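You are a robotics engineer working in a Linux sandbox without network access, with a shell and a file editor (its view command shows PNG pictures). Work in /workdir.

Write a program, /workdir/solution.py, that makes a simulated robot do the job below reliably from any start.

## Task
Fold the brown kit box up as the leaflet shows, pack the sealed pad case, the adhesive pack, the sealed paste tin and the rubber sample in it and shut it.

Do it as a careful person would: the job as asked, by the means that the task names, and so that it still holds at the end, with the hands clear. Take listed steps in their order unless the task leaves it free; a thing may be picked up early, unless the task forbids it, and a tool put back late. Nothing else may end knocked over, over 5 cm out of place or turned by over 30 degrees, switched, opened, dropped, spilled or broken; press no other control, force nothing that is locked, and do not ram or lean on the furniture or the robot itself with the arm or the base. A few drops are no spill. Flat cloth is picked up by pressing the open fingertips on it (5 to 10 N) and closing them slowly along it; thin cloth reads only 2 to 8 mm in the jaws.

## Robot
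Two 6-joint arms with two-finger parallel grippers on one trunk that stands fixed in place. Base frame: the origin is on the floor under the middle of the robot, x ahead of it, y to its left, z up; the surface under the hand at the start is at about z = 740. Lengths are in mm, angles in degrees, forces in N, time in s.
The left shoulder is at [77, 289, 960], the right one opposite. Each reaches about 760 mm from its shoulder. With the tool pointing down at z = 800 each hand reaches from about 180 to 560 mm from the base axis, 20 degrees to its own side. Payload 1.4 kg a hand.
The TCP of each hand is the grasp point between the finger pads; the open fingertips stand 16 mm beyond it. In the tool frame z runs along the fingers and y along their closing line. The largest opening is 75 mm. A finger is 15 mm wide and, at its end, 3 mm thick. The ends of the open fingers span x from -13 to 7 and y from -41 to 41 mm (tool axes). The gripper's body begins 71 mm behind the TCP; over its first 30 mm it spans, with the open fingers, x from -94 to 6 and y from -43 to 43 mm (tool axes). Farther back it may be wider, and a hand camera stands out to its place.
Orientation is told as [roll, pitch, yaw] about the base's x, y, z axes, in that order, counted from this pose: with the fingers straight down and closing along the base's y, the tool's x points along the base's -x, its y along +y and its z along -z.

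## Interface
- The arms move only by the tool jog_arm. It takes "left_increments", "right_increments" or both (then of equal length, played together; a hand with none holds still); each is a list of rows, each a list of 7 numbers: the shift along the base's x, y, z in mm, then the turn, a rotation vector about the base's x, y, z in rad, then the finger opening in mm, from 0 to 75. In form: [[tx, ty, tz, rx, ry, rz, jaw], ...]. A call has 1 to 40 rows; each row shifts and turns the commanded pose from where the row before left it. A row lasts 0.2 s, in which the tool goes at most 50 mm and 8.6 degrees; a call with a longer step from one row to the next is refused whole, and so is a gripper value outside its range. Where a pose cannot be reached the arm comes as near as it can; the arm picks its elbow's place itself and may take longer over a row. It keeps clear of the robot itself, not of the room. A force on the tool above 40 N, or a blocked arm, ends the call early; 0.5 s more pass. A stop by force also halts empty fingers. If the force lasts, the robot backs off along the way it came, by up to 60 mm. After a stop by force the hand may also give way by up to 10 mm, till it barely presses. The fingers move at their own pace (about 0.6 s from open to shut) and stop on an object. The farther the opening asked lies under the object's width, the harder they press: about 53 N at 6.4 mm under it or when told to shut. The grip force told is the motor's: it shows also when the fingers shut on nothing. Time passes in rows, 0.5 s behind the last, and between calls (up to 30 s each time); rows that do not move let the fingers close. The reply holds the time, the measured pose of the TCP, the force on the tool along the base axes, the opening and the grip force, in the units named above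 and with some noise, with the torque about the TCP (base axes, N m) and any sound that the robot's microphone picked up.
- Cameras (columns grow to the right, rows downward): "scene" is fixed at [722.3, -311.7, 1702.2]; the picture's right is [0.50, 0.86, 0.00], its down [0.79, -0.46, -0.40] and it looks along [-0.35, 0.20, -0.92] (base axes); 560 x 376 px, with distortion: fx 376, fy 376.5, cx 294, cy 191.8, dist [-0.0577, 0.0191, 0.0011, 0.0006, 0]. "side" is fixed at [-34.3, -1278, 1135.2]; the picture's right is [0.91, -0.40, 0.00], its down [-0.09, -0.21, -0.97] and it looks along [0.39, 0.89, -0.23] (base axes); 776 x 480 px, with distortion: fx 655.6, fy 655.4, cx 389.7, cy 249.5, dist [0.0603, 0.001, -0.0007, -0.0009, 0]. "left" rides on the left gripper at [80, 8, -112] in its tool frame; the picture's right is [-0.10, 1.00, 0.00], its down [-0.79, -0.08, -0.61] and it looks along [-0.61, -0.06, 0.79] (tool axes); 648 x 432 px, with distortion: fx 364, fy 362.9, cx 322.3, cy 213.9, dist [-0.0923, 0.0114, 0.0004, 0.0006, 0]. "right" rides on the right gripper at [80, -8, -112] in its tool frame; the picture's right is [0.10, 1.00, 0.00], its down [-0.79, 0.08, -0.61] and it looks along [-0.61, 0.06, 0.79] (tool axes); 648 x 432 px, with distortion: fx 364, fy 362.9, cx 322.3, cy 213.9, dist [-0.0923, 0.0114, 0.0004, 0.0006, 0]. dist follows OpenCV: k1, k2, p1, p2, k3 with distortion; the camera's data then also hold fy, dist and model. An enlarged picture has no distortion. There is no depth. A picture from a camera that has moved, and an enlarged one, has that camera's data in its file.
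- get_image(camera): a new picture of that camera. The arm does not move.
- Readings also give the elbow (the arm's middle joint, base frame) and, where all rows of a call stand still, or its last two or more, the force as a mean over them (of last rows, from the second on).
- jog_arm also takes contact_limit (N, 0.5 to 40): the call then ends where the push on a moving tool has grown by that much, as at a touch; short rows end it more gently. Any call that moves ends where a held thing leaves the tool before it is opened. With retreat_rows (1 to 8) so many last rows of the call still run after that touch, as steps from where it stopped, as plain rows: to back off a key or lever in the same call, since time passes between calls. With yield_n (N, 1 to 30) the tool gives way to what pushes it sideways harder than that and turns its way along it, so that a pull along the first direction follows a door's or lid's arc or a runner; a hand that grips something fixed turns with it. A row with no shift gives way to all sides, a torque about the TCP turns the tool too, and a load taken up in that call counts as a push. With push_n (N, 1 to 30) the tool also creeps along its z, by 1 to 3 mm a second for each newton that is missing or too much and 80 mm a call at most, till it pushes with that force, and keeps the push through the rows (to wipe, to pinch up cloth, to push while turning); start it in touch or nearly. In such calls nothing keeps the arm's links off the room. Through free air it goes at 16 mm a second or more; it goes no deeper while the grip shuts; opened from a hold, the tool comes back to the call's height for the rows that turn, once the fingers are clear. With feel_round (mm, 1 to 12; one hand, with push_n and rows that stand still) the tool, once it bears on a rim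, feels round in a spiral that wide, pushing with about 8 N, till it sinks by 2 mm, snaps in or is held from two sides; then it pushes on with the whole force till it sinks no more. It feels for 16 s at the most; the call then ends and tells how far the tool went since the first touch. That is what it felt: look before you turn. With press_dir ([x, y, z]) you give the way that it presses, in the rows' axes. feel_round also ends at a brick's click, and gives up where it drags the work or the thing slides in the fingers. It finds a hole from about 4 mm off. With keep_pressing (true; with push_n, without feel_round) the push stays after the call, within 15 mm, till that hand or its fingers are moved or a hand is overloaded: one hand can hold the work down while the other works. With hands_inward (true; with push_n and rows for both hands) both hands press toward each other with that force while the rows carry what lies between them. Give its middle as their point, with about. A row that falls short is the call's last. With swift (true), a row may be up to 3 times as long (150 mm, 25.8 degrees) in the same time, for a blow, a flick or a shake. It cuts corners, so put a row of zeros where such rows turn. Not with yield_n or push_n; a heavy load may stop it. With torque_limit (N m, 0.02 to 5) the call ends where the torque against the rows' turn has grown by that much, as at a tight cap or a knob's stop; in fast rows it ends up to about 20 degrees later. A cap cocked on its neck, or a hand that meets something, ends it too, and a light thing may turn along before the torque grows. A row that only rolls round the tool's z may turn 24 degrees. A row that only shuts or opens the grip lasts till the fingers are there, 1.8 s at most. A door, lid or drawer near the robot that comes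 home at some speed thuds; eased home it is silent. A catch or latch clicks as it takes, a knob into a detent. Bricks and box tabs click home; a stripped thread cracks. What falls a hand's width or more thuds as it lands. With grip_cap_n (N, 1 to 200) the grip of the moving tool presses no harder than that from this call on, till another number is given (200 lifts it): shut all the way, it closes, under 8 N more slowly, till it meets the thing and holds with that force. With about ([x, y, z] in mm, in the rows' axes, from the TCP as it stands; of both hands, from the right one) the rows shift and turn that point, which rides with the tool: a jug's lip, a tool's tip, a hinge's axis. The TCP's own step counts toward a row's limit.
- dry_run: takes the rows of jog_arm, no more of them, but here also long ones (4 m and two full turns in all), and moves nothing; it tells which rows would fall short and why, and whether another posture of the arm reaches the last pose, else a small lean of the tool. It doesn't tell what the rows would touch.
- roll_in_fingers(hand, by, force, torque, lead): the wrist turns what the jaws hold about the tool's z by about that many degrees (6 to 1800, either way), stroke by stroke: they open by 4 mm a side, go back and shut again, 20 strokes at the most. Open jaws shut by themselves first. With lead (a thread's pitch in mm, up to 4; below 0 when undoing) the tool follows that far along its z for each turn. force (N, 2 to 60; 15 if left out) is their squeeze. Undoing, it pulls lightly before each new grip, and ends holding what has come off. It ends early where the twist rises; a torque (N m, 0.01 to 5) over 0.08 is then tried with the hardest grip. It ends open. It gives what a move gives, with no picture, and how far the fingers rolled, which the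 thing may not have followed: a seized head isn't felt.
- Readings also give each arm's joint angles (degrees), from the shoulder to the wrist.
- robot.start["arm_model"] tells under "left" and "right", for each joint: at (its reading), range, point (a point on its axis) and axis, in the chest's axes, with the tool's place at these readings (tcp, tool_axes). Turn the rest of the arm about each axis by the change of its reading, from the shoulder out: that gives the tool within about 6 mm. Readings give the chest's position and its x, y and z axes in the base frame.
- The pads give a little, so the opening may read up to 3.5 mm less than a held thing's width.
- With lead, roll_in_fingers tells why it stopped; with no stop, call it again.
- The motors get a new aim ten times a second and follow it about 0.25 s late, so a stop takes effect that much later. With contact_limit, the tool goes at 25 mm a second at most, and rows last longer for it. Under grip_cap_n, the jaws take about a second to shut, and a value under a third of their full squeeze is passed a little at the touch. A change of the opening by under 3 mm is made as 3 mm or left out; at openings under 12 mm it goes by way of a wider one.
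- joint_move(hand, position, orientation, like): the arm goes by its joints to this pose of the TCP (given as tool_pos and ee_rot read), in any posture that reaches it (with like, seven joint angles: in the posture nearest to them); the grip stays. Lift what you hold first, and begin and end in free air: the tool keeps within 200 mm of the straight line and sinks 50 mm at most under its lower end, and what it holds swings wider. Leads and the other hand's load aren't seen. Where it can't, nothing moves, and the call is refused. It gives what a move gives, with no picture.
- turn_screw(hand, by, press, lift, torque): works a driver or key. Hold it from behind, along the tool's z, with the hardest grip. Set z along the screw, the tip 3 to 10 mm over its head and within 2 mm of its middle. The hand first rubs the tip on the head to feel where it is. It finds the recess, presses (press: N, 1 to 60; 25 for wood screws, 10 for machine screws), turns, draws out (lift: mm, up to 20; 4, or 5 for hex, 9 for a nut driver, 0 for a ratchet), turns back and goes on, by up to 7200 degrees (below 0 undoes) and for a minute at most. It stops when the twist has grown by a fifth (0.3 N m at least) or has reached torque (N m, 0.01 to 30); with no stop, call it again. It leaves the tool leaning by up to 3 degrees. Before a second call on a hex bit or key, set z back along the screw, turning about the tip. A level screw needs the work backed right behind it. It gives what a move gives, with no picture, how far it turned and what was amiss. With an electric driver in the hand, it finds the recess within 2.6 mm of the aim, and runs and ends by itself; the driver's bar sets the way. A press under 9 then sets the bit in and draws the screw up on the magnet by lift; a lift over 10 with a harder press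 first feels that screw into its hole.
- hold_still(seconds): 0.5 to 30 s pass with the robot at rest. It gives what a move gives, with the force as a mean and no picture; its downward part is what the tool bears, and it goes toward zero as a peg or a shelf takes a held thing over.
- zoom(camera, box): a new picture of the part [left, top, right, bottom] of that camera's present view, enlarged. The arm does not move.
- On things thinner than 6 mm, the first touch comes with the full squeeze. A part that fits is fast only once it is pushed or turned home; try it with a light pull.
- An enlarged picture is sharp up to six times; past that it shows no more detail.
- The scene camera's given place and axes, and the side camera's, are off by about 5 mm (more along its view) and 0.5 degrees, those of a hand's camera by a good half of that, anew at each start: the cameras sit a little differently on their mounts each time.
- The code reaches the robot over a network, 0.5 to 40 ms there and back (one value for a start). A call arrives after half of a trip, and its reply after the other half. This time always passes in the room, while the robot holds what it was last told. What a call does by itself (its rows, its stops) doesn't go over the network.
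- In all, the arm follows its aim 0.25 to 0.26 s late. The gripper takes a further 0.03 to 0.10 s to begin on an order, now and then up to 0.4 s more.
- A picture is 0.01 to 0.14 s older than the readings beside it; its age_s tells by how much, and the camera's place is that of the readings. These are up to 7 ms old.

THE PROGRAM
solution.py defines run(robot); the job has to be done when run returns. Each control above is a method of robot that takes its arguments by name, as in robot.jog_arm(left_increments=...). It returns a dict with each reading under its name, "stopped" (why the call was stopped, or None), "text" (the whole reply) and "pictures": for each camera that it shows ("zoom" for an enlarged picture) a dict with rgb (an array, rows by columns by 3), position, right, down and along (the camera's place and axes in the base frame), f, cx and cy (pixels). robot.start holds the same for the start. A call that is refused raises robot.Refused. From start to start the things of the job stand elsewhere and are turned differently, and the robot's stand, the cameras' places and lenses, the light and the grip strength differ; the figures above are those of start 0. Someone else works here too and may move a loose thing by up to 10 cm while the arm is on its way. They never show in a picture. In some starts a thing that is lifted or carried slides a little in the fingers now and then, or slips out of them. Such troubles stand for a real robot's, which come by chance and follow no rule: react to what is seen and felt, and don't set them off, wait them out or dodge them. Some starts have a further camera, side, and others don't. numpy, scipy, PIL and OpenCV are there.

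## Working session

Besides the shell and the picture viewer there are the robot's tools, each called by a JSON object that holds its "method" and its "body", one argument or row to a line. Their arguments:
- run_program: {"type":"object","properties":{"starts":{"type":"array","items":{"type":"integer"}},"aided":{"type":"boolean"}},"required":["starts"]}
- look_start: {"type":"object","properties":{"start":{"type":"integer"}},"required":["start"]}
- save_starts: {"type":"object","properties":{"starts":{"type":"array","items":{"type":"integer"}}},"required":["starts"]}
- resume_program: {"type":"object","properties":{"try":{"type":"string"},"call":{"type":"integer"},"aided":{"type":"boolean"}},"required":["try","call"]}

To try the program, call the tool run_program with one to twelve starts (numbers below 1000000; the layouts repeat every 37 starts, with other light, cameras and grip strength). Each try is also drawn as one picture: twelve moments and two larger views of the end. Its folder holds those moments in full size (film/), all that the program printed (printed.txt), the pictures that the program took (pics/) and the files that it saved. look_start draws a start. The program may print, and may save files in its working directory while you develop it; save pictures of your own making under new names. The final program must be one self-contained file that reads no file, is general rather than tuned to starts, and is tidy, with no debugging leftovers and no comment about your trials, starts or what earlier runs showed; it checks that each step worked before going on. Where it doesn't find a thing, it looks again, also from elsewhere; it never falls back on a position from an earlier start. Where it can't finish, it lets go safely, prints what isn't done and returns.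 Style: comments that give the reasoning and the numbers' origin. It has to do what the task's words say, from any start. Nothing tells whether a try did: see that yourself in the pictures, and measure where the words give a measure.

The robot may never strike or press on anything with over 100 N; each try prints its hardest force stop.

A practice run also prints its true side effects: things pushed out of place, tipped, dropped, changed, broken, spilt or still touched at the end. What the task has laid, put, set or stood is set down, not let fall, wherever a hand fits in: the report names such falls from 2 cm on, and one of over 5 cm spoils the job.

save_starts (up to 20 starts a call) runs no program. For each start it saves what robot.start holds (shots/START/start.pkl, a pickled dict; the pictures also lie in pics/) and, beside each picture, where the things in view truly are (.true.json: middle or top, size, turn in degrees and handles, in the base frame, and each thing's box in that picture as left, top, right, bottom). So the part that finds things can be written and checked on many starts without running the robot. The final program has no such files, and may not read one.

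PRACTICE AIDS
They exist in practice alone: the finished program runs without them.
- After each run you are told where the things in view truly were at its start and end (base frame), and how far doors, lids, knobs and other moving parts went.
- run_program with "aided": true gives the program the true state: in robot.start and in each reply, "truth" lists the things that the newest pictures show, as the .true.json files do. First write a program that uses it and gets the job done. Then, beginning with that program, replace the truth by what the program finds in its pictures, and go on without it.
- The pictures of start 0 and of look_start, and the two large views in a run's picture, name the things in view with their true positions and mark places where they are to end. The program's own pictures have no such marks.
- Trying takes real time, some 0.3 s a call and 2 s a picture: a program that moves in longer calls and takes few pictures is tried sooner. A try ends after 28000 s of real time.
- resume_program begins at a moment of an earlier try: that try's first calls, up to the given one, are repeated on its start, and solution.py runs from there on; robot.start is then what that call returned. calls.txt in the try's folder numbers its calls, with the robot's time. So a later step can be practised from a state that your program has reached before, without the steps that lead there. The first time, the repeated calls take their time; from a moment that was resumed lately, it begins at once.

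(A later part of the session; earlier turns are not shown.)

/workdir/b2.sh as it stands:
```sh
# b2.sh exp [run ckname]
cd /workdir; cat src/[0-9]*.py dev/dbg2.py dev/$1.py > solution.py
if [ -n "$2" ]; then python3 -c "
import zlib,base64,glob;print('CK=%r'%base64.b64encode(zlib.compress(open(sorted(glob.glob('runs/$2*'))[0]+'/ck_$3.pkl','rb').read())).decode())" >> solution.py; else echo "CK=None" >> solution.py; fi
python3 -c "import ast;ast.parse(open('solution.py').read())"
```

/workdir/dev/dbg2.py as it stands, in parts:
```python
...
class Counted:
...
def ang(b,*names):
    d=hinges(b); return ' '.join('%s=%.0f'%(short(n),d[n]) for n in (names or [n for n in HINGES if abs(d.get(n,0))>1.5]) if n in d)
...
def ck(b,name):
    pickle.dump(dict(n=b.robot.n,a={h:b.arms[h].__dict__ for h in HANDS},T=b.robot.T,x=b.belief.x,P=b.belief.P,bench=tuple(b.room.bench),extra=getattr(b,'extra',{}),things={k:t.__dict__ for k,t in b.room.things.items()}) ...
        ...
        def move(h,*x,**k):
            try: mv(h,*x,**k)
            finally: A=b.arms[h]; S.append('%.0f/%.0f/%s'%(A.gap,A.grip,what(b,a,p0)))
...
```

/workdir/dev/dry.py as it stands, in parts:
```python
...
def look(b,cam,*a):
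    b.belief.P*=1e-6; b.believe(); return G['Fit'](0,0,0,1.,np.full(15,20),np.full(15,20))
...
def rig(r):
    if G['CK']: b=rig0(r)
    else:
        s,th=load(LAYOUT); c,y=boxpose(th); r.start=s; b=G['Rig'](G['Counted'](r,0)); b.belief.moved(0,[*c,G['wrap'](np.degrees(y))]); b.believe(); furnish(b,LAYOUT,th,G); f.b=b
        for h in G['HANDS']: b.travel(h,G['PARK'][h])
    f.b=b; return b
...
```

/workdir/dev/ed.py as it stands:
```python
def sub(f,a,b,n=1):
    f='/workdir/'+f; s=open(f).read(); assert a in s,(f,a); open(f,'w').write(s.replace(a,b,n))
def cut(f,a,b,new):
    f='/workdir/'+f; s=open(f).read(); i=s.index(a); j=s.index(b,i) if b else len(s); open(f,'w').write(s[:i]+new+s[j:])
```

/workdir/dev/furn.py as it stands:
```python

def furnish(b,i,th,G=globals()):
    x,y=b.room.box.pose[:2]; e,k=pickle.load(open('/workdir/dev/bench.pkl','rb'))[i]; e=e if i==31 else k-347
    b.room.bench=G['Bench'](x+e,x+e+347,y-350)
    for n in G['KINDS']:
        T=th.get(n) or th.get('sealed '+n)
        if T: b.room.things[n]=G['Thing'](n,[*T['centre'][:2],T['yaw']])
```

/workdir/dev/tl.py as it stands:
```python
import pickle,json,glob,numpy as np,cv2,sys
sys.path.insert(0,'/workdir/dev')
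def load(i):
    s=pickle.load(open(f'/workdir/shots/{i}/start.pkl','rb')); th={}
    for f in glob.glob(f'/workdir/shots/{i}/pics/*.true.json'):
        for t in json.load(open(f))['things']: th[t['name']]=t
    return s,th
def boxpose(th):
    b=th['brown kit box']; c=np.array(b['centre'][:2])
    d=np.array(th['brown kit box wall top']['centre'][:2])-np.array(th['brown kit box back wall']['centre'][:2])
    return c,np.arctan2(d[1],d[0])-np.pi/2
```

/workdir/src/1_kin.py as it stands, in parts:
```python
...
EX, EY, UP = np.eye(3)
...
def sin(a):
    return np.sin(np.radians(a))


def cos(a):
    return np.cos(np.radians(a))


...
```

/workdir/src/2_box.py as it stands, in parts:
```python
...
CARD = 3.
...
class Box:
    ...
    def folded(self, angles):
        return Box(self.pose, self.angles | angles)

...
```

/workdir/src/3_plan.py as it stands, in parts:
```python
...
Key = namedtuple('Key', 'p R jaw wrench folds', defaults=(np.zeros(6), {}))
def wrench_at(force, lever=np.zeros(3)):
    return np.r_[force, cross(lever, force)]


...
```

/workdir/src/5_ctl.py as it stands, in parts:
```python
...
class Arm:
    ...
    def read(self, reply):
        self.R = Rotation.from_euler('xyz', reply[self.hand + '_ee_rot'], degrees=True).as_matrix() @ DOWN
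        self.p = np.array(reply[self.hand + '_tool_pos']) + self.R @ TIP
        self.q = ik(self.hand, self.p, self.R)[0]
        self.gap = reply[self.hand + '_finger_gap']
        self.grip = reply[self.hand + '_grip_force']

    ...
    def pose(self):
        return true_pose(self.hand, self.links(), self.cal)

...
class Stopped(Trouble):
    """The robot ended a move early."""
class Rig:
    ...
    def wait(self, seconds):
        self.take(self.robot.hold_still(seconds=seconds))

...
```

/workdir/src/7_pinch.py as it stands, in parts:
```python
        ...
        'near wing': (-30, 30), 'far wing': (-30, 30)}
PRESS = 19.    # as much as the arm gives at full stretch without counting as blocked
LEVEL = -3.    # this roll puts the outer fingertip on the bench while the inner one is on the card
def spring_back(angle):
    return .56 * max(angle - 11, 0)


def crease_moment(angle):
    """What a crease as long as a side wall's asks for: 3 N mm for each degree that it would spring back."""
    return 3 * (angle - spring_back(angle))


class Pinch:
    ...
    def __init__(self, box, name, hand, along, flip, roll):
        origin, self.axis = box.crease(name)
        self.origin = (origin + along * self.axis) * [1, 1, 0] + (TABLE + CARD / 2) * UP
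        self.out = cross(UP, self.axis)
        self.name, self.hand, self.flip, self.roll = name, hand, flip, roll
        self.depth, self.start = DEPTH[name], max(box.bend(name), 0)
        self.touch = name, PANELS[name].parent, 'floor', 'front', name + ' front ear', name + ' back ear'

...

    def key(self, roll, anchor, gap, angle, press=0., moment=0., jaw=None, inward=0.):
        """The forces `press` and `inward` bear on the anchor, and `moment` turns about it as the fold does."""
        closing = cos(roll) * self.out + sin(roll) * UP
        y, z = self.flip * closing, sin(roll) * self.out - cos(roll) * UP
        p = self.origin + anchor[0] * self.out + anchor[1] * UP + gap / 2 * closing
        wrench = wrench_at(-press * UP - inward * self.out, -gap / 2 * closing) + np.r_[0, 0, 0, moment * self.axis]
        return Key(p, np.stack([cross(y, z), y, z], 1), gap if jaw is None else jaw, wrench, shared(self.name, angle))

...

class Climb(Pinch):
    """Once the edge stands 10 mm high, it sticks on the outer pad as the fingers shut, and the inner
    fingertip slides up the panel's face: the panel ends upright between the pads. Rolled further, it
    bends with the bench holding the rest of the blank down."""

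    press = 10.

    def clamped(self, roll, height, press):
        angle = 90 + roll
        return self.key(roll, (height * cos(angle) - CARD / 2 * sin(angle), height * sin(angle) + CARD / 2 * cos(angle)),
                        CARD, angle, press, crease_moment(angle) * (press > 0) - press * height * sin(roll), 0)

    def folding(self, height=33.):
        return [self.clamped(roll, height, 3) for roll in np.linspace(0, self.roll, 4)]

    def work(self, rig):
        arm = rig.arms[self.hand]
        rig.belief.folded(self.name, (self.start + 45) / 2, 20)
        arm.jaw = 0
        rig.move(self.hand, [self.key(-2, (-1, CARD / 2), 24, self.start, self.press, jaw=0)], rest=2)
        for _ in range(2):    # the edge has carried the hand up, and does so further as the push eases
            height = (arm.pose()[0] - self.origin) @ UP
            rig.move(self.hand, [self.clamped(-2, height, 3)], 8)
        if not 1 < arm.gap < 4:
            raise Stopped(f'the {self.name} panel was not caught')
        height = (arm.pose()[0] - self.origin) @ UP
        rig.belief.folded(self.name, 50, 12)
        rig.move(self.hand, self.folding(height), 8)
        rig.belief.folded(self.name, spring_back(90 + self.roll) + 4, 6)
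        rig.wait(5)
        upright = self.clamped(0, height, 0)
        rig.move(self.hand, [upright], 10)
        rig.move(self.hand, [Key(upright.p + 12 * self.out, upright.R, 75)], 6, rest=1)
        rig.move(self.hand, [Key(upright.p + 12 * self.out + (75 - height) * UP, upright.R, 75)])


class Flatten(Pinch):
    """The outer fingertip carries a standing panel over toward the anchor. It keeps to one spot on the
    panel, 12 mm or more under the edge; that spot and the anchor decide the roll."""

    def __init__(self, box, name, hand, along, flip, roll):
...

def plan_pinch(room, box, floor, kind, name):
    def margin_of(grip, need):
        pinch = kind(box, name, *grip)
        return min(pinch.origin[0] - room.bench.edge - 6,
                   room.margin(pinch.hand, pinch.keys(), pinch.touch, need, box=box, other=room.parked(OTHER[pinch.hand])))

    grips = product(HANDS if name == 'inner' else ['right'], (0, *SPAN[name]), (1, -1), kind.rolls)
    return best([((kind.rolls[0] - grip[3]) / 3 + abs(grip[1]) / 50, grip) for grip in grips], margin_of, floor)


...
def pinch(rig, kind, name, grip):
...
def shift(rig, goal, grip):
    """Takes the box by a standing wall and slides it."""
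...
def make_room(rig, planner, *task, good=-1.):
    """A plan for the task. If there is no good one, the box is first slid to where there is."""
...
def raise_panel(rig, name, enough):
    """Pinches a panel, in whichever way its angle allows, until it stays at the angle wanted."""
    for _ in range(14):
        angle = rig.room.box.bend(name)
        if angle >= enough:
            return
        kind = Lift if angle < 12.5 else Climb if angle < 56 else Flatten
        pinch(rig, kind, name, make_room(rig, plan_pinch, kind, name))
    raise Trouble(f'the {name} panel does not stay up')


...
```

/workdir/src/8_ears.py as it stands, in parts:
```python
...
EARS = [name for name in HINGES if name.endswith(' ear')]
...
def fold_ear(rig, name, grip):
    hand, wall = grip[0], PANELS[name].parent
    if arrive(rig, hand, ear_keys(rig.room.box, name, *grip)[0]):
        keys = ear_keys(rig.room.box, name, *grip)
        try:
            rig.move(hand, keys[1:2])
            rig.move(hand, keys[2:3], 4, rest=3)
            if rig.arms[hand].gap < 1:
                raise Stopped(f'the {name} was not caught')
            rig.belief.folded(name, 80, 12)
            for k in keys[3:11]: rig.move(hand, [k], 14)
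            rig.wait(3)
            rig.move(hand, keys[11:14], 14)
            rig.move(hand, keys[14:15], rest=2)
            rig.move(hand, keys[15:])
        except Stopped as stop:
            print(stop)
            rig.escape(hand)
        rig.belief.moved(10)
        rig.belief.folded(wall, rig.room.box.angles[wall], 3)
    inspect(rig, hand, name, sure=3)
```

{"method": "resume_program", "body": {
  "try": "049_start33",
  "call": 110,
  "aided": true
}}

```text
start 33: the program ran to its end; ended at 439 s after 169 calls; force stops 1, the hardest at 40 N; side effects: none; picture: runs/052_start33/film.png
truly, at the start (base frame, mm): brown kit box middle [395.0, -208.0, 741.0], turned 160.0 degrees; sealed pad case middle [507.0, 35.0, 749.0], turned 76.0 degrees; brown kit box inside top [395.0, -210.0, 743.0], turned 160.0 degrees; adhesive pack middle [636.0, 83.0, 750.0], turned -141.0 degrees; sealed paste tin middle [348.0, 70.0, 749.0], turned -6.0 degrees; rubber sample middle [280.0, 130.0, 749.0], turned 110.0 degrees; brown kit box right side middle [284.0, -168.0, 741.0], turned to -0.0 degrees (shut 90.0, open 0.0); brown kit box front wall middle [434.0, -102.0, 741.0], turned to -0.0 degrees (shut 90.0, open 0.0); brown kit box right front ear middle [323.0, -62.0, 741.0], turned to -0.0 degrees (shut 90.0, open 0.0); brown kit box wall top middle [445.0, -74.0, 741.0], turned to -0.0 degrees (shut 90.0, open 0.0); brown kit box back wall middle [357.0, -315.0, 741.0], turned to -0.0 degrees (shut 90.0, open 0.0); brown kit box inner wall middle [455.0, -46.0, 741.0], turned to -0.0 degrees (shut 90.0, open 0.0); brown kit box right back ear middle [246.0, -273.0, 741.0], turned to 0.0 degrees (shut 90.0, open 0.0); brown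 kit box left side middle [506.0, -249.0, 741.0], turned to 0.0 degrees (shut 90.0, open 0.0); brown kit box left front ear middle [545.0, -143.0, 741.0], turned to -0.0 degrees (shut 90.0, open 0.0); brown kit box left back ear middle [468.0, -354.0, 741.0], turned to 0.0 degrees (shut 90.0, open 0.0)
truly, at the end (base frame, mm): brown kit box middle [422.0, -235.0, 742.0], turned 158.0 degrees; sealed pad case middle [507.0, 35.0, 749.0], turned 76.0 degrees; brown kit box inside top [421.0, -237.0, 743.0], turned 158.0 degrees; adhesive pack middle [636.0, 83.0, 750.0], turned -141.0 degrees; sealed paste tin middle [348.0, 70.0, 749.0], turned -6.0 degrees; rubber sample middle [280.0, 130.0, 749.0], turned 110.0 degrees; brown kit box right front ear middle [374.0, -94.0, 767.0], turned to -1.0 degrees (shut 90.0, open 0.0); brown kit box inner wall middle [479.0, -95.0, 767.0], turned to 77.2 degrees (shut 90.0, open 0.0); brown kit box wall top middle [476.0, -103.0, 742.0], turned to 1.4 degrees (shut 90.0, open 0.0); brown kit box front wall middle [465.0, -130.0, 742.0], turned to -0.0 degrees (shut 90.0, open 0.0); brown kit box right side middle [332.0, -198.0, 768.0], turned to 78.3 degrees (shut 90.0, open 0.0); brown kit box left front ear middle [553.0, -167.0, 768.0], turned to -0.1 degrees (shut 90.0, open 0.0); brown kit box left side middle [510.0, -271.0, 768.0], turned to 81.3 degrees (shut 90.0, open 0.0); brown kit box right back ear middle [289.0, -302.0, 767.0], turned to -1.1 degrees (shut 90.0, open 0.0); brown kit box back wall middle [379.0, -340.0, 742.0], turned to -0.0 degrees (shut 90.0, open 0.0); box leaflet middle [697.0, -220.0, 873.0], turned -90.0 degrees
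truly, parts that move: brown kit box right side turns from 90 (shut) to 0 (open) degrees: -0 at the start, -0 to 134.9 on the way, 78.3 at the end; brown kit box front wall turns from 90 (shut) to 0 (open) degrees: -0 at the start, -0.5 to 0.8 on the way, -0 at the end; brown kit box right front ear turns from 90 (shut) to 0 (open) degrees: -0 at the start, -1.3 to -0 on the way, -1 at the end; brown kit box wall top turns from 90 (shut) to 0 (open) degrees: -0 at the start, -1.1 to 11 on the way, 1.4 at the end; brown kit box back wall turns from 90 (shut) to 0 (open) degrees: -0 at the start, -0.1 to 0.1 on the way, -0 at the end; brown kit box inner wall turns from 90 (shut) to 0 (open) degrees: -0 at the start, -0.3 to 141.4 on the way, 77.2 at the end; brown kit box right back ear turns from 90 (shut) to 0 (open) degrees: 0 at the start, -1.2 to 0.4 on the way, -1.1 at the end; brown kit box left side turns from 90 (shut) to 0 (open) degrees: 0 at the start, 0 to 138.3 on the way, 81.3 at the end
0 F8 a88
   r33 i53,3 gap66.4 g0 F8 a96
   r35 i53,3 gap58.0 g0 F6 a105
   r37 i54,2 gap48.0 g0 F8 a115
   r38 i55,0 gap39.6 g0 F12 a124
   r37 i52,1 gap33.6 g0 F18 a130
   r34 i49,2 gap27.6 g4 F19 a138
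   r34 i50,2 gap66.4 g0 F14 a88
Flatten far ('right', 0, -1, 40) | 75/0/74 74/0/74 74/0/85 74/0/87 74/0/88 66/0/96 58/0/105 48/0/115 40/0/124 34/0/130 28/4/138 66/0/88 75/0/82 => 82 d -5 1 0 t222
Flatten far ('right', 0, -1, 40) | 71/0/82 70/0/82 73/0/87 73/0/88 68/0/95 60/0/104 50/0/115 41/0/124 34/0/132 27/3/138 68/0/84 74/0/82 => 82 d -4 1 1 t259
   r-2 i51,2 gap73.6 g0 F17 a74
   r23 i53,2 gap73.2 g0 F14 a85
   r27 i53,2 gap73.2 g0 F13 a87
   r30 i54,1 gap72.8 g0 F13 a89
   r34 i53,1 gap66.4 g0 F12 a97
   r36 i52,1 gap57.2 g0 F12 a107
   r38 i52,1 gap48.4 g0 F13 a117
   r39 i51,1 gap40.0 g0 F12 a126
   r38 i49,1 gap33.2 g0 F16 a133
right hand: stopped in row 3 (right hand): the held thing left the tool; the commanded pose is now the measured one
Flatten near ('right', 0, 1, 40) | 74/0/74 74/0/74 73/0/85 73/0/87 73/0/89 66/0/97 57/0/107 48/0/117 40/0/126 33/0/133 26/1/129 74/0/78 75/0/78 75/0/78 75/0/78 75/0/78 75/0/78 => 78 d 13 -8 -2 t291
Flatten near ('right', 0, 1, 40) | 75/0/78 75/0/78 74/0/79 74/0/80 70/0/86 61/0/96 51/0/107 40/0/118 34/0/125 28/1/135 70/0/79 74/0/79 => 79 d 22 -6 -2 t328
near=79 far=82
CK sides 200
right hand: stopped in row 2 (right hand): the force on the tool passed its limit at 40 N (the readings are from after the stop); the commanded pose is now the measured one
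Lift inner ('right', -45, 1, 40) | 64/0/0,-0,-0 75/0/0,-0,-0 75/0/0,-0,-0 => 0,-0,-0 d 0 1 0 t341
Lift inner ('right', -45, 1, 40) | 64/0/0,-0,-0 64/0/-0,-0,0 55/12/-0,-0,0 53/4/-0,11,33 54/6/-0,1,21 75/0/-0,0,12 => -0,0,12 d 1 1 0 t363
Lift inner ('right', -45, 1, 40) | 63/0/-0,0,12 63/0/-0,0,12 52/8/-0,-0,13 51/2/-0,10,46 52/4/-0,1,34 75/0/-0,0,20 => -0,0,20 d 0 2 0 t383
Climb inner ('right', -45, 1, 40) | 66/0/-0,0,20 66/0/-0,0,20 2/53/-0,6,82 2/52/-0,7,83 2/53/0,7,83 2/53/0,8,120 2/53/1,4,87 75/0/1,1,70 75/0/1,1,70 => 1,1,70 d 1 1 0 t411
CK inner0 256
right hand: stopped in row 6 (right hand): the held thing left the tool; the commanded pose is now the measured one
Flatten inner ('right', -45, 1, 40) | 75/0/-0,-1,56 75/0/0,-1,58 74/0/-0,2,73 74/0/-0,2,76 74/0/-0,2,77 66/0/-0,2,84 57/0/-0,4,93 47/0/-0,6,103 39/0/-0,6,111 32/0/-0,6,117 28/0/-0,7,122 23/0/-0,6,141 19/4/-0,2,99 74/0/-0,1,77 74/0/-0,1,77 => -0,1,77 d -7 -18 1 t439
inner=77 near=78 far=81
CK inner 279
```

```bash
cd /workdir
python3 - <<'EOF'
exec(open('dev/ed.py').read())
f='src/7_pinch.py'
cut(f,'class Climb','def plan_pinch','''class Climb(Pinch):
    """Once the edge stands 10 mm high, it sticks on the outer pad as the fingers shut, and the inner
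    fingertip slides up the panel's face: the panel ends upright between the pads. Rolled further, it
    bends with the bench holding the rest of the blank down. From there on the outer fingertip alone
    presses it down, as it no longer slips on that slope."""

    press = 10.

    def landing(self):
        height = self.depth * sin(self.start) - 15
        if height < 5:
            return super().landing()
        return [self.key(0, (self.depth * cos(self.start) / 2 - 30, height + above), 60, self.start) for above in (40, 0, 0)]

    def on_face(self, angle, radius, side):
        return np.array([cos(angle), sin(angle)]) * radius + side * CARD / 2 * np.array([sin(angle), -cos(angle)])

    def clamped(self, roll, radius, press):
        angle = 90 + roll
        return self.key(roll, self.on_face(angle, radius, -1), CARD, angle, press,
                        crease_moment(angle) * (press > 0) - press * radius * sin(roll), 0)

    def pressing(self, angle, radius, gap, share=1.):
        """The push slants inward as far as the bench's friction (0.3) allows."""
        tip = self.on_face(angle, radius, 1)
        roll = min(self.roll, np.degrees(np.arcsin(np.clip((tip[1] - 4) / gap, -.1, 1))))
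        down = share * crease_moment(angle) / (.3 * tip[1] - tip[0])
        key = self.key(roll, tip - gap * np.array([cos(roll), sin(roll)]), gap, angle, jaw=gap * (gap > CARD))
        return key._replace(wrench=wrench_at(-down * (UP + .3 * sin(angle) * self.out), self.flip * gap / 2 * key.R[:, 1]))

    def folding(self, radius=32.):
        keys = [self.clamped(roll, radius, 3) for roll in np.linspace(0, self.roll, 4)]
        if self.goal > 90 + self.roll:
            angles = np.linspace(90 + self.roll, self.goal, int((self.goal - 90 - self.roll) / 5) + 2)
            keys += [self.pressing(angle, radius, min(CARD + 4 * i, 31)) for i, angle in enumerate(angles)]
            keys.append(self.pressing(self.goal, radius, keys[-1].jaw, 1.5))
        return keys

    def work(self, rig):
        arm = rig.arms[self.hand]
        rig.belief.folded(self.name, (self.start + 45) / 2, 20)
        arm.jaw = 0
        if arm.wrench.any():
            rig.move(self.hand, [self.key(-2, (-1, CARD / 2), 24, self.start, self.press, jaw=0)], rest=2)
        else:
            rig.move(self.hand, [self.clamped(0, self.depth - 15, 0)], 4, rest=3)
        for _ in range(2):    # the edge has carried the hand up, and does so further as the push eases
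            radius = (arm.pose()[0] - self.origin) @ UP
            rig.move(self.hand, [self.clamped(-2, radius, 3)], 8)
        if not 1 < arm.gap < 4:
            raise Stopped(f'the {self.name} panel was not caught')
        radius = (arm.pose()[0] - self.origin) @ UP
        keys, hoped = self.folding(radius), spring_back(max(self.goal, 90 + self.roll)) + 7
        rig.belief.folded(self.name, hoped - 20, 20)
        rig.move(self.hand, keys[:4], 8)
        for key in keys[4:]: rig.move(self.hand, [key, key], 8)
        rig.wait(6)
        rig.belief.folded(self.name, hoped - 4, 10)
        upright = self.clamped(0, radius, 0)
        if keys[4:]:
            back = [self.pressing(angle, radius, keys[-1].jaw, share) for angle, share in ((self.goal, .8), (140, .5), (120, .1))]
            rig.move(self.hand, back + [upright._replace(jaw=50)], 8)
        else:
            rig.move(self.hand, [upright], 10)
        rig.move(self.hand, [Key(upright.p + 8 * self.out, upright.R, 60)], 6, rest=1)
        rig.move(self.hand, [Key(upright.p + 8 * self.out + (75 - radius) * UP, upright.R, 60)])


''')
sub(f,"        self.touch =","        self.goal = GOAL[name]\n        self.touch =")
sub(f,"PRESS = 19.","GOAL = {'near': 147, 'far': 147, 'near wing': 172, 'far wing': 172, 'flap': 178, 'inner': 0}\nPRESS = 19.")
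sub(f,"Lift if angle < 12.5 else Climb if angle < 56 else Flatten","Lift if angle < 12.5 else Climb")
sub(f,", jaw=None, inward=0.):\n        \"\"\"The forces `press` and `inward` bear on",", jaw=None):\n        \"\"\"`press` bears on")
sub(f," - inward * self.out, -gap",", -gap")
EOF
cat > dev/y4.py <<'EOF'
def run(robot):
    b=rig(robot); b.look('scene')
    for n,r in (('far',40),('near',34),('far wing',40),('flap',40)):
        try:
            raise_panel(b,n,12.5)
            g=make_room(b,plan_pinch,Climb,n); pinch(b,Climb,n,(*g[:3],min(r,g[3])))
        except Trouble as e: print(e)
        if n=='near': ck(b,'sides')
    print(ang(b))
EOF
sh b2.sh y4 049_start33 sides; python3 dev/dry.py 2>&1 | cut -c1-150 | tail -3
```

```text
Lift flap ('right', 55, -1, 40) | 59/0/0 59/0/0 2/0/0 1/0/0 1/0/0 75/0/0 => 15 d 0 0 0 t400
Climb flap ('right', 55, -1, 40) | 61/0/15 61/0/15 2/0/15 2/0/15 2/0/15 2/0/15 2/0/15 7/0/15 11/0/15 15/0/15 19/0/15 23/0/15 27/0/15 31/0/15 31/0/15 3
flap=97 near=79 far=79 fw=93
```

{"method": "resume_program", "body": {
  "try": "049_start33",
  "call": 110,
  "aided": true
}}

```text
start 33: the program ran to its end; ended at 433 s after 158 calls; force stops 0; side effects: none; picture: runs/053_start33/film.png
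truly, at the start (base frame, mm): brown kit box middle [395.0, -208.0, 741.0], turned 160.0 degrees; sealed pad case middle [507.0, 35.0, 749.0], turned 76.0 degrees; brown kit box inside top [395.0, -210.0, 743.0], turned 160.0 degrees; adhesive pack middle [636.0, 83.0, 750.0], turned -141.0 degrees; sealed paste tin middle [348.0, 70.0, 749.0], turned -6.0 degrees; rubber sample middle [280.0, 130.0, 749.0], turned 110.0 degrees; brown kit box right side middle [284.0, -168.0, 741.0], turned to -0.0 degrees (shut 90.0, open 0.0); brown kit box front wall middle [434.0, -102.0, 741.0], turned to -0.0 degrees (shut 90.0, open 0.0); brown kit box right front ear middle [323.0, -62.0, 741.0], turned to -0.0 degrees (shut 90.0, open 0.0); brown kit box wall top middle [445.0, -74.0, 741.0], turned to -0.0 degrees (shut 90.0, open 0.0); brown kit box back wall middle [357.0, -315.0, 741.0], turned to -0.0 degrees (shut 90.0, open 0.0); brown kit box inner wall middle [455.0, -46.0, 741.0], turned to -0.0 degrees (shut 90.0, open 0.0); brown kit box right back ear middle [246.0, -273.0, 741.0], turned to 0.0 degrees (shut 90.0, open 0.0); brown kit box left side middle [506.0, -249.0, 741.0], turned to 0.0 degrees (shut 90.0, open 0.0); brown kit box left front ear middle [545.0, -143.0, 741.0], turned to -0.0 degrees (shut 90.0, open 0.0); brown kit box left back ear middle [468.0, -354.0, 741.0], turned to 0.0 degrees (shut 90.0, open 0.0)
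truly, at the end (base frame, mm): brown kit box middle [371.0, -154.0, 741.0], turned 180.0 degrees; sealed pad case middle [508.0, 42.0, 749.0], turned 70.0 degrees; brown kit box inside top [371.0, -156.0, 743.0], turned 180.0 degrees; adhesive pack middle [636.0, 83.0, 750.0], turned -141.0 degrees; sealed paste tin middle [348.0, 70.0, 749.0], turned -6.0 degrees; rubber sample middle [280.0, 130.0, 749.0], turned 110.0 degrees; brown kit box right lid wing middle [263.0, -378.0, 742.0], turned to 0.5 degrees (shut 90.0, open 0.0); brown kit box right back ear middle [272.0, -266.0, 767.0], turned to -0.3 degrees (shut 90.0, open 0.0); brown kit box lid middle [371.0, -375.0, 741.0], turned to 0.0 degrees (shut 90.0, open 0.0); brown kit box lid flap middle [371.0, -451.0, 763.0], turned to 102.9 degrees (shut 90.0, open 0.0); brown kit box back wall middle [371.0, -267.0, 741.0], turned to -0.0 degrees (shut 90.0, open 0.0); brown kit box left lid wing middle [463.0, -379.0, 762.0], turned to 77.3 degrees (shut 90.0, open 0.0); brown kit box right side middle [273.0, -154.0, 767.0], turned to 74.4 degrees (shut 90.0, open 0.0); brown kit box left back ear middle [467.0, -267.0, 768.0], turned to -0.5 degrees (shut 90.0, open 0.0); brown kit box left side middle [467.0, -154.0, 768.0], turned to 81.6 degrees (shut 90.0, open 0.0); bored stopper middle [380.0, -618.0, 762.0], turned -90.0 degrees
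truly, parts that move: brown kit box right side turns from 90 (shut) to 0 (open) degrees: -0 at the start, -0 to 123.8 on the way, 74.4 at the end; brown kit box front wall turns from 90 (shut) to 0 (open) degrees: -0 at the start, -0 to 0.3 on the way, 0 at the end; brown kit box right front ear turns from 90 (shut) to 0 (open) degrees: -0 at the start, -0.1 to -0 on the way, -0.1 at the end; brown kit box wall top turns from 90 (shut) to 0 (open) degrees: -0 at the start, -0.1 to -0 on the way, 0 at the end; brown kit box back wall turns from 90 (shut) to 0 (open) degrees: -0 at the start, -0.4 to 0.2 on the way, -0 at the end; brown kit box inner wall turns from 90 (shut) to 0 (open) degrees: -0 at the start, -0.1 to -0 on the way, -0 at the end; brown kit box right back ear turns from 90 (shut) to 0 (open) degrees: 0 at the start, -0.3 to 0.4 on the way, -0.3 at the end; brown kit box left side turns from 90 (shut) to 0 (open) degrees: 0 at the start, 0 to 139.9 on the way, 81.6 at the end
Climb far ('right', 0, -1, 40) | 60/0/74 60/0/74 2/53/90 2/53/89 2/53/88 2/53/129 2/53/130 8/3/136 12/3/136 15/3/136 20/3/137 20/3/138 50/0/83 60/0/83 60/0/83 => 83 d -11 6 1 t218
Climb near ('right', 0, 1, 34) | 60/0/74 60/0/74 2/53/89 2/53/88 2/52/88 2/53/123 2/53/124 8/1/113 11/2/107 15/2/103 19/1/100 23/0/96 23/0/97 50/0/72 60/0/72 60/0/72 => 72 d 30 -9 1 t254
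CK sides 159
Lift fw ('right', -30, -1, 40) | 58/0/0 58/0/0 46/9/0 44/0/10 44/0/10 75/0/10 => 10 d 1 -1 0 t276
Lift fw ('right', -30, 1, 40) | 58/0/10 58/0/10 43/8/10 42/1/54 42/1/31 75/0/23 => 23 d 1 0 1 t303
Climb fw ('right', -30, -1, 40) | 60/0/23 60/0/23 2/53/86 2/53/88 2/53/88 2/53/130 2/53/131 8/8/145 12/5/155 15/1/148 18/2/147 22/1/150 28/2/143 32/2/127 32/3/103 32/4/98 32/3/98 50/0/82 60/0/82 60/0/82 => 82 d -11 2 -1 t346
shift [ 371. -157.    0.] ('near', 0, 1, 0) | 73/0/72 2/53/89 2/53/90 75/0/75 75/0/75 => 75 d -40 51 17 t361
   look 236 right 1.00 fw:84/77~1
   look 238 right 0.70 fw:84/77~1
Lift flap ('right', 0, -1, 40) | 59/0/0 59/0/0 45/14/0 44/0/14 44/0/14 75/0/14 => 14 d 0 -1 0 t384
   look 240 right 0.93 fw:84/77~1
   look 268 right 0.88 fw:84/77~1
Climb flap ('right', 55, -1, 40) | 62/0/14 62/0/14 9/53/57 2/52/86 2/53/87 2/53/130 2/53/130 8/2/144 12/1/151 15/1/156 19/1/148 22/1/151 25/2/157 30/1/158 30/1/170 29/0/172 29/0/172 29/0/172 48/0/103 60/0/103 60/0/103 => 103 d 0 8 1 t433
flap=103 near=74 far=82 fw=77
```

```bash
cd /workdir
python3 - <<'EOF'
exec(open('dev/ed.py').read())
f='src/7_pinch.py'
sub(f,"""    press = 10.

""","""    press = 10.
    rolls = 55, 50, 45, 40, 34

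    def __init__(self, box, name, hand, along, flip, roll):
        super().__init__(box, name, hand, along, flip, min(roll, GOAL[name] - 90))
        self.goal = GOAL[name] if roll >= 40 else 90 + roll

""")
sub(f,"        self.goal = GOAL[name]\n        self.touch","        self.touch")
sub(f,"'near': 147, 'far': 147, 'near wing': 172, 'far wing': 172, 'flap': 178, 'inner': 0","'near': 145, 'far': 145, 'near wing': 170, 'far wing': 170, 'flap': 178, 'inner': 128")
sub(f,"roll = min(self.roll, np.degrees(np.arcsin(np.clip((tip[1] - 4) / gap, -.1, 1))))","roll = np.interp(angle, [90 + self.roll, 175], [self.roll, -4])")
sub(f,"""            angles = np.linspace(90 + self.roll, self.goal, int((self.goal - 90 - self.roll) / 5) + 2)
            keys += [self.pressing(angle, radius, min(CARD + 4 * i, 31)) for i, angle in enumerate(angles)]
""","""            angles = np.linspace(90 + self.roll, self.goal, 6)
            keys += [self.pressing(angle, radius, gap) for angle, gap in zip(angles, (CARD, 8, 13, 17, 21, 21))]
""")
sub(f,"for key in keys[4:]: rig.move(self.hand, [key, key], 8)","if keys[4:]:\n            rig.move(self.hand, keys[4:], 14)")
sub(f,"spring_back(max(self.goal, 90 + self.roll)) + 7","spring_back(self.goal) + 7")
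sub(f,"((self.goal, .8), (140, .5), (120, .1))","((self.goal, .8), (90 + self.roll, .4))")
sub(f,"rig.move(self.hand, back + [upright._replace(jaw=50)], 8)","rig.move(self.hand, back + [self.key(0, (-20, radius), 36, hoped)], 8)")
EOF
cat > dev/y4.py <<'EOF'
def run(robot):
    b=rig(robot); b.look('scene')
    for n,e in (('far',80),('near',80),('inner',56)): raise_panel(b,n,e)
    ck(b,'walls')
    for n in EARS: fold_ear(b,n,make_room(b,plan_ear,n))
    print(ang(b)); ck(b,'ears')
EOF
sed -i "s/for k in keys\[3:11\]: rig.move(hand, \[k\], 14)/rig.move(hand, keys[3:11], 14)/" src/8_ears.py
sh b2.sh y4 049_start33 sides; python3 dev/dry.py 2>&1 | cut -c1-150 | tail -3
```

```text
  File "/workdir/solution.py", line 1379, in raise_panel
    raise Trouble(f'the {name} panel does not stay up')
<run_path>.Trouble: the far panel does not stay up
```

```bash
cd /workdir; sed -i "s/('far',80),('near',80)/('far',77),('near',77)/" dev/y4.py; sh b2.sh y4 049_start33 sides; python3 dev/dry.py 2>&1 | cut -c1-60 | tail -12
```

```text
Climb far ('right', 0, -1, 50) | 60/0/75 60/0/75 2/0/75 2/0/
Climb near ('right', 0, 1, 40) | 60/0/74 60/0/74 2/0/74 2/0/
Lift inner ('right', 0, 1, 40) | 64/0/0,0,0 64/0/0,0,0 2/0/0
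Climb inner ('right', 0, 1, 55) | 66/0/0,0,15 66/0/0,0,15 2/
ear nfe ('right', -1, 0) | 50/0/0,78,y0 2/0/0,78,y0 2/0/0,78
ear nbe ('right', -1, 15) | 50/0/0,78,y0 2/0/0,78,y0 2/0/0,7
ear ffe ('right', 1, 15) | 50/0/0,78,y0 2/0/0,78,y0 2/0/0,78
ear fbe ('right', 1, 0) | 50/0/0,78,y0 2/0/0,78,y0 2/0/0,78,
inner=69 near=78 nfe=80 nbe=80 far=78 ffe=80 fbe=80
```

{"method": "resume_program", "body": {
  "try": "049_start33",
  "call": 110,
  "aided": true
}}

```text
start 33: the program ran to its end; ended at 449 s after 135 calls; force stops 0; side effects: none; picture: runs/054_start33/film.png
truly, at the start (base frame, mm): brown kit box middle [395.0, -208.0, 741.0], turned 160.0 degrees; sealed pad case middle [507.0, 35.0, 749.0], turned 76.0 degrees; brown kit box inside top [395.0, -210.0, 743.0], turned 160.0 degrees; adhesive pack middle [636.0, 83.0, 750.0], turned -141.0 degrees; sealed paste tin middle [348.0, 70.0, 749.0], turned -6.0 degrees; rubber sample middle [280.0, 130.0, 749.0], turned 110.0 degrees; brown kit box right side middle [284.0, -168.0, 741.0], turned to -0.0 degrees (shut 90.0, open 0.0); brown kit box front wall middle [434.0, -102.0, 741.0], turned to -0.0 degrees (shut 90.0, open 0.0); brown kit box right front ear middle [323.0, -62.0, 741.0], turned to -0.0 degrees (shut 90.0, open 0.0); brown kit box wall top middle [445.0, -74.0, 741.0], turned to -0.0 degrees (shut 90.0, open 0.0); brown kit box back wall middle [357.0, -315.0, 741.0], turned to -0.0 degrees (shut 90.0, open 0.0); brown kit box inner wall middle [455.0, -46.0, 741.0], turned to -0.0 degrees (shut 90.0, open 0.0); brown kit box right back ear middle [246.0, -273.0, 741.0], turned to 0.0 degrees (shut 90.0, open 0.0); brown kit box left side middle [506.0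, -249.0, 741.0], turned to 0.0 degrees (shut 90.0, open 0.0); brown kit box left front ear middle [545.0, -143.0, 741.0], turned to -0.0 degrees (shut 90.0, open 0.0); brown kit box left back ear middle [468.0, -354.0, 741.0], turned to 0.0 degrees (shut 90.0, open 0.0)
truly, at the end (base frame, mm): brown kit box middle [402.0, -190.0, 742.0], turned 170.0 degrees; sealed pad case middle [507.0, 35.0, 749.0], turned 76.0 degrees; brown kit box inside top [402.0, -192.0, 743.0], turned 170.0 degrees; adhesive pack middle [636.0, 83.0, 750.0], turned -141.0 degrees; sealed paste tin middle [348.0, 70.0, 749.0], turned -6.0 degrees; rubber sample middle [280.0, 130.0, 749.0], turned 110.0 degrees; brown kit box right side middle [308.0, -173.0, 768.0], turned to 81.3 degrees (shut 90.0, open 0.0); brown kit box left back ear middle [451.0, -289.0, 772.0], turned to 79.7 degrees (shut 90.0, open 0.0); brown kit box left side middle [495.0, -207.0, 768.0], turned to 82.6 degrees (shut 90.0, open 0.0); brown kit box right back ear middle [319.0, -268.0, 772.0], turned to 73.7 degrees (shut 90.0, open 0.0); brown kit box left front ear middle [483.0, -114.0, 771.0], turned to 77.1 degrees (shut 90.0, open 0.0); brown kit box back wall middle [381.0, -302.0, 742.0], turned to -0.0 degrees (shut 90.0, open 0.0); brown kit box right front ear middle [328.0, -62.0, 768.0], turned to -1.0 degrees (shut 90.0, open 0.0); brown kit box front wall middle [422.0, -79.0, 742.0], turned to 0.2 degrees (shut 90.0, open 0.0); brown kit box inner wall middle [430.0, -37.0, 766.0], turned to 68.9 degrees (shut 90.0, open 0.0); brown kit box wall top middle [428.0, -49.0, 742.0], turned to 1.2 degrees (shut 90.0, open 0.0)
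truly, parts that move: brown kit box right side turns from 90 (shut) to 0 (open) degrees: -0 at the start, -0 to 138.1 on the way, 81.3 at the end; brown kit box front wall turns from 90 (shut) to 0 (open) degrees: -0 at the start, -0.2 to 0.3 on the way, 0.2 at the end; brown kit box right front ear turns from 90 (shut) to 0 (open) degrees: -0 at the start, -5 to -0 on the way, -1 at the end; brown kit box wall top turns from 90 (shut) to 0 (open) degrees: -0 at the start, -0.4 to 9.6 on the way, 1.2 at the end; brown kit box back wall turns from 90 (shut) to 0 (open) degrees: -0 at the start, -0.2 to 0.5 on the way, -0 at the end; brown kit box inner wall turns from 90 (shut) to 0 (open) degrees: -0 at the start, -0.1 to 119.5 on the way, 68.9 at the end; brown kit box right back ear turns from 90 (shut) to 0 (open) degrees: 0 at the start, -5.1 to 144 on the way, 73.7 at the end; brown kit box left side turns from 90 (shut) to 0 (open) degrees: 0 at the start, 0 to 138.8 on the way, 82.6 at the end
Climb far ('right', 0, -1, 50) | 60/0/74 60/0/74 2/53/90 2/53/88 2/53/88 2/53/139 22/3/138 37/0/82 60/0/82 60/0/82 => 82 d -9 5 1 t214
   look 147 right 0.87 near:98/80~1
Climb near ('right', -60, 1, 45) | 59/0/74 59/0/74 2/53/90 2/53/88 2/54/88 2/53/134 22/3/136 36/0/80 60/0/80 60/0/80 => 80 d 21 -3 0 t247
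   look 150 right 0.89 near:98/80~1
   look 153 right FAILED near:98/80~1
   look 155 right 0.93 near:98/80~1
Lift inner ('right', -45, 1, 40) | => 0,-0,-0 d 0 0 0 t266
   look 157 right 0.93 near:97/80~1
   look 169 right 0.91 near:97/80~1
   look 171 right 0.65 near:97/80~1
Lift inner ('right', -45, 1, 40) | 64/0/0,-0,-0 64/0/-0,-0,0 54/14/-0,-0,0 52/4/-0,9,34 52/5/-0,0,22 75/0/-0,-0,13 => -0,-0,13 d 1 2 0 t288
   look 173 right 0.87 near:97/80~1
   look 185 right 0.97 near:97/80~1
   look 187 right 0.91 near:97/80~1
Lift inner ('right', -45, 1, 40) | 64/0/-0,-0,13 64/0/-0,-0,13 52/8/-0,-0,14 51/1/-0,10,47 52/4/-0,1,34 74/0/-0,0,21 => -0,0,21 d 0 1 0 t312
   look 190 right 0.72 near:97/80~1
   look 206 right 0.91 near:97/80~1
Climb inner ('right', -45, 1, 55) | 66/0/-0,0,21 65/0/-0,0,21 2/53/-0,2,84 2/53/-0,4,83 2/53/-0,5,83 2/53/-0,8,119 2/53/0,4,88 60/0/0,1,69 60/0/0,1,69 => 0,1,69 d -1 4 -1 t348
CK walls 206
   look 209 right FAILED near:97/80~1
   look 211 right 0.85 near:97/80~1
ear nfe ('right', -1, 0) | => -1,80,y0 d 0 0 0 t359
   look 214 right 0.62 near:97/80~1
   look 223 right 0.80 near:90/82~1
ear nbe ('right', -1, 15) | 49/0/-1,80,y0 2/53/8,89,y7 2/52/143,90,y6 2/54/74,88,y7 40/0/74,82,y7 40/0/74,82,y7 => 74,82,y7 d -7 14 7 t394
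   look 225 right 0.89 near:89/82~1
   look 234 right 0.88 near:89/82~1
ear ffe ('right', 1, 15) | 49/0/-1,81,y0 2/53/12,88,y3 2/53/146,90,y3 2/53/78,88,y3 40/0/77,82,y3 40/0/77,82,y3 => 77,82,y3 d -3 -3 3 t421
   look 236 right 0.74 near:88/82~1
   look 245 right 0.74 near:88/81~1
ear fbe ('right', 1, 0) | 51/0/-1,82,y0 2/53/-1,88,y0 2/53/148,89,y0 2/53/81,88,y0 40/0/80,83,y0 40/0/80,83,y0 => 80,83,y0 d -1 0 0 t449
inner=69 near=81 nbe=74 far=83 ffe=77 fbe=80
CK ears 245
```

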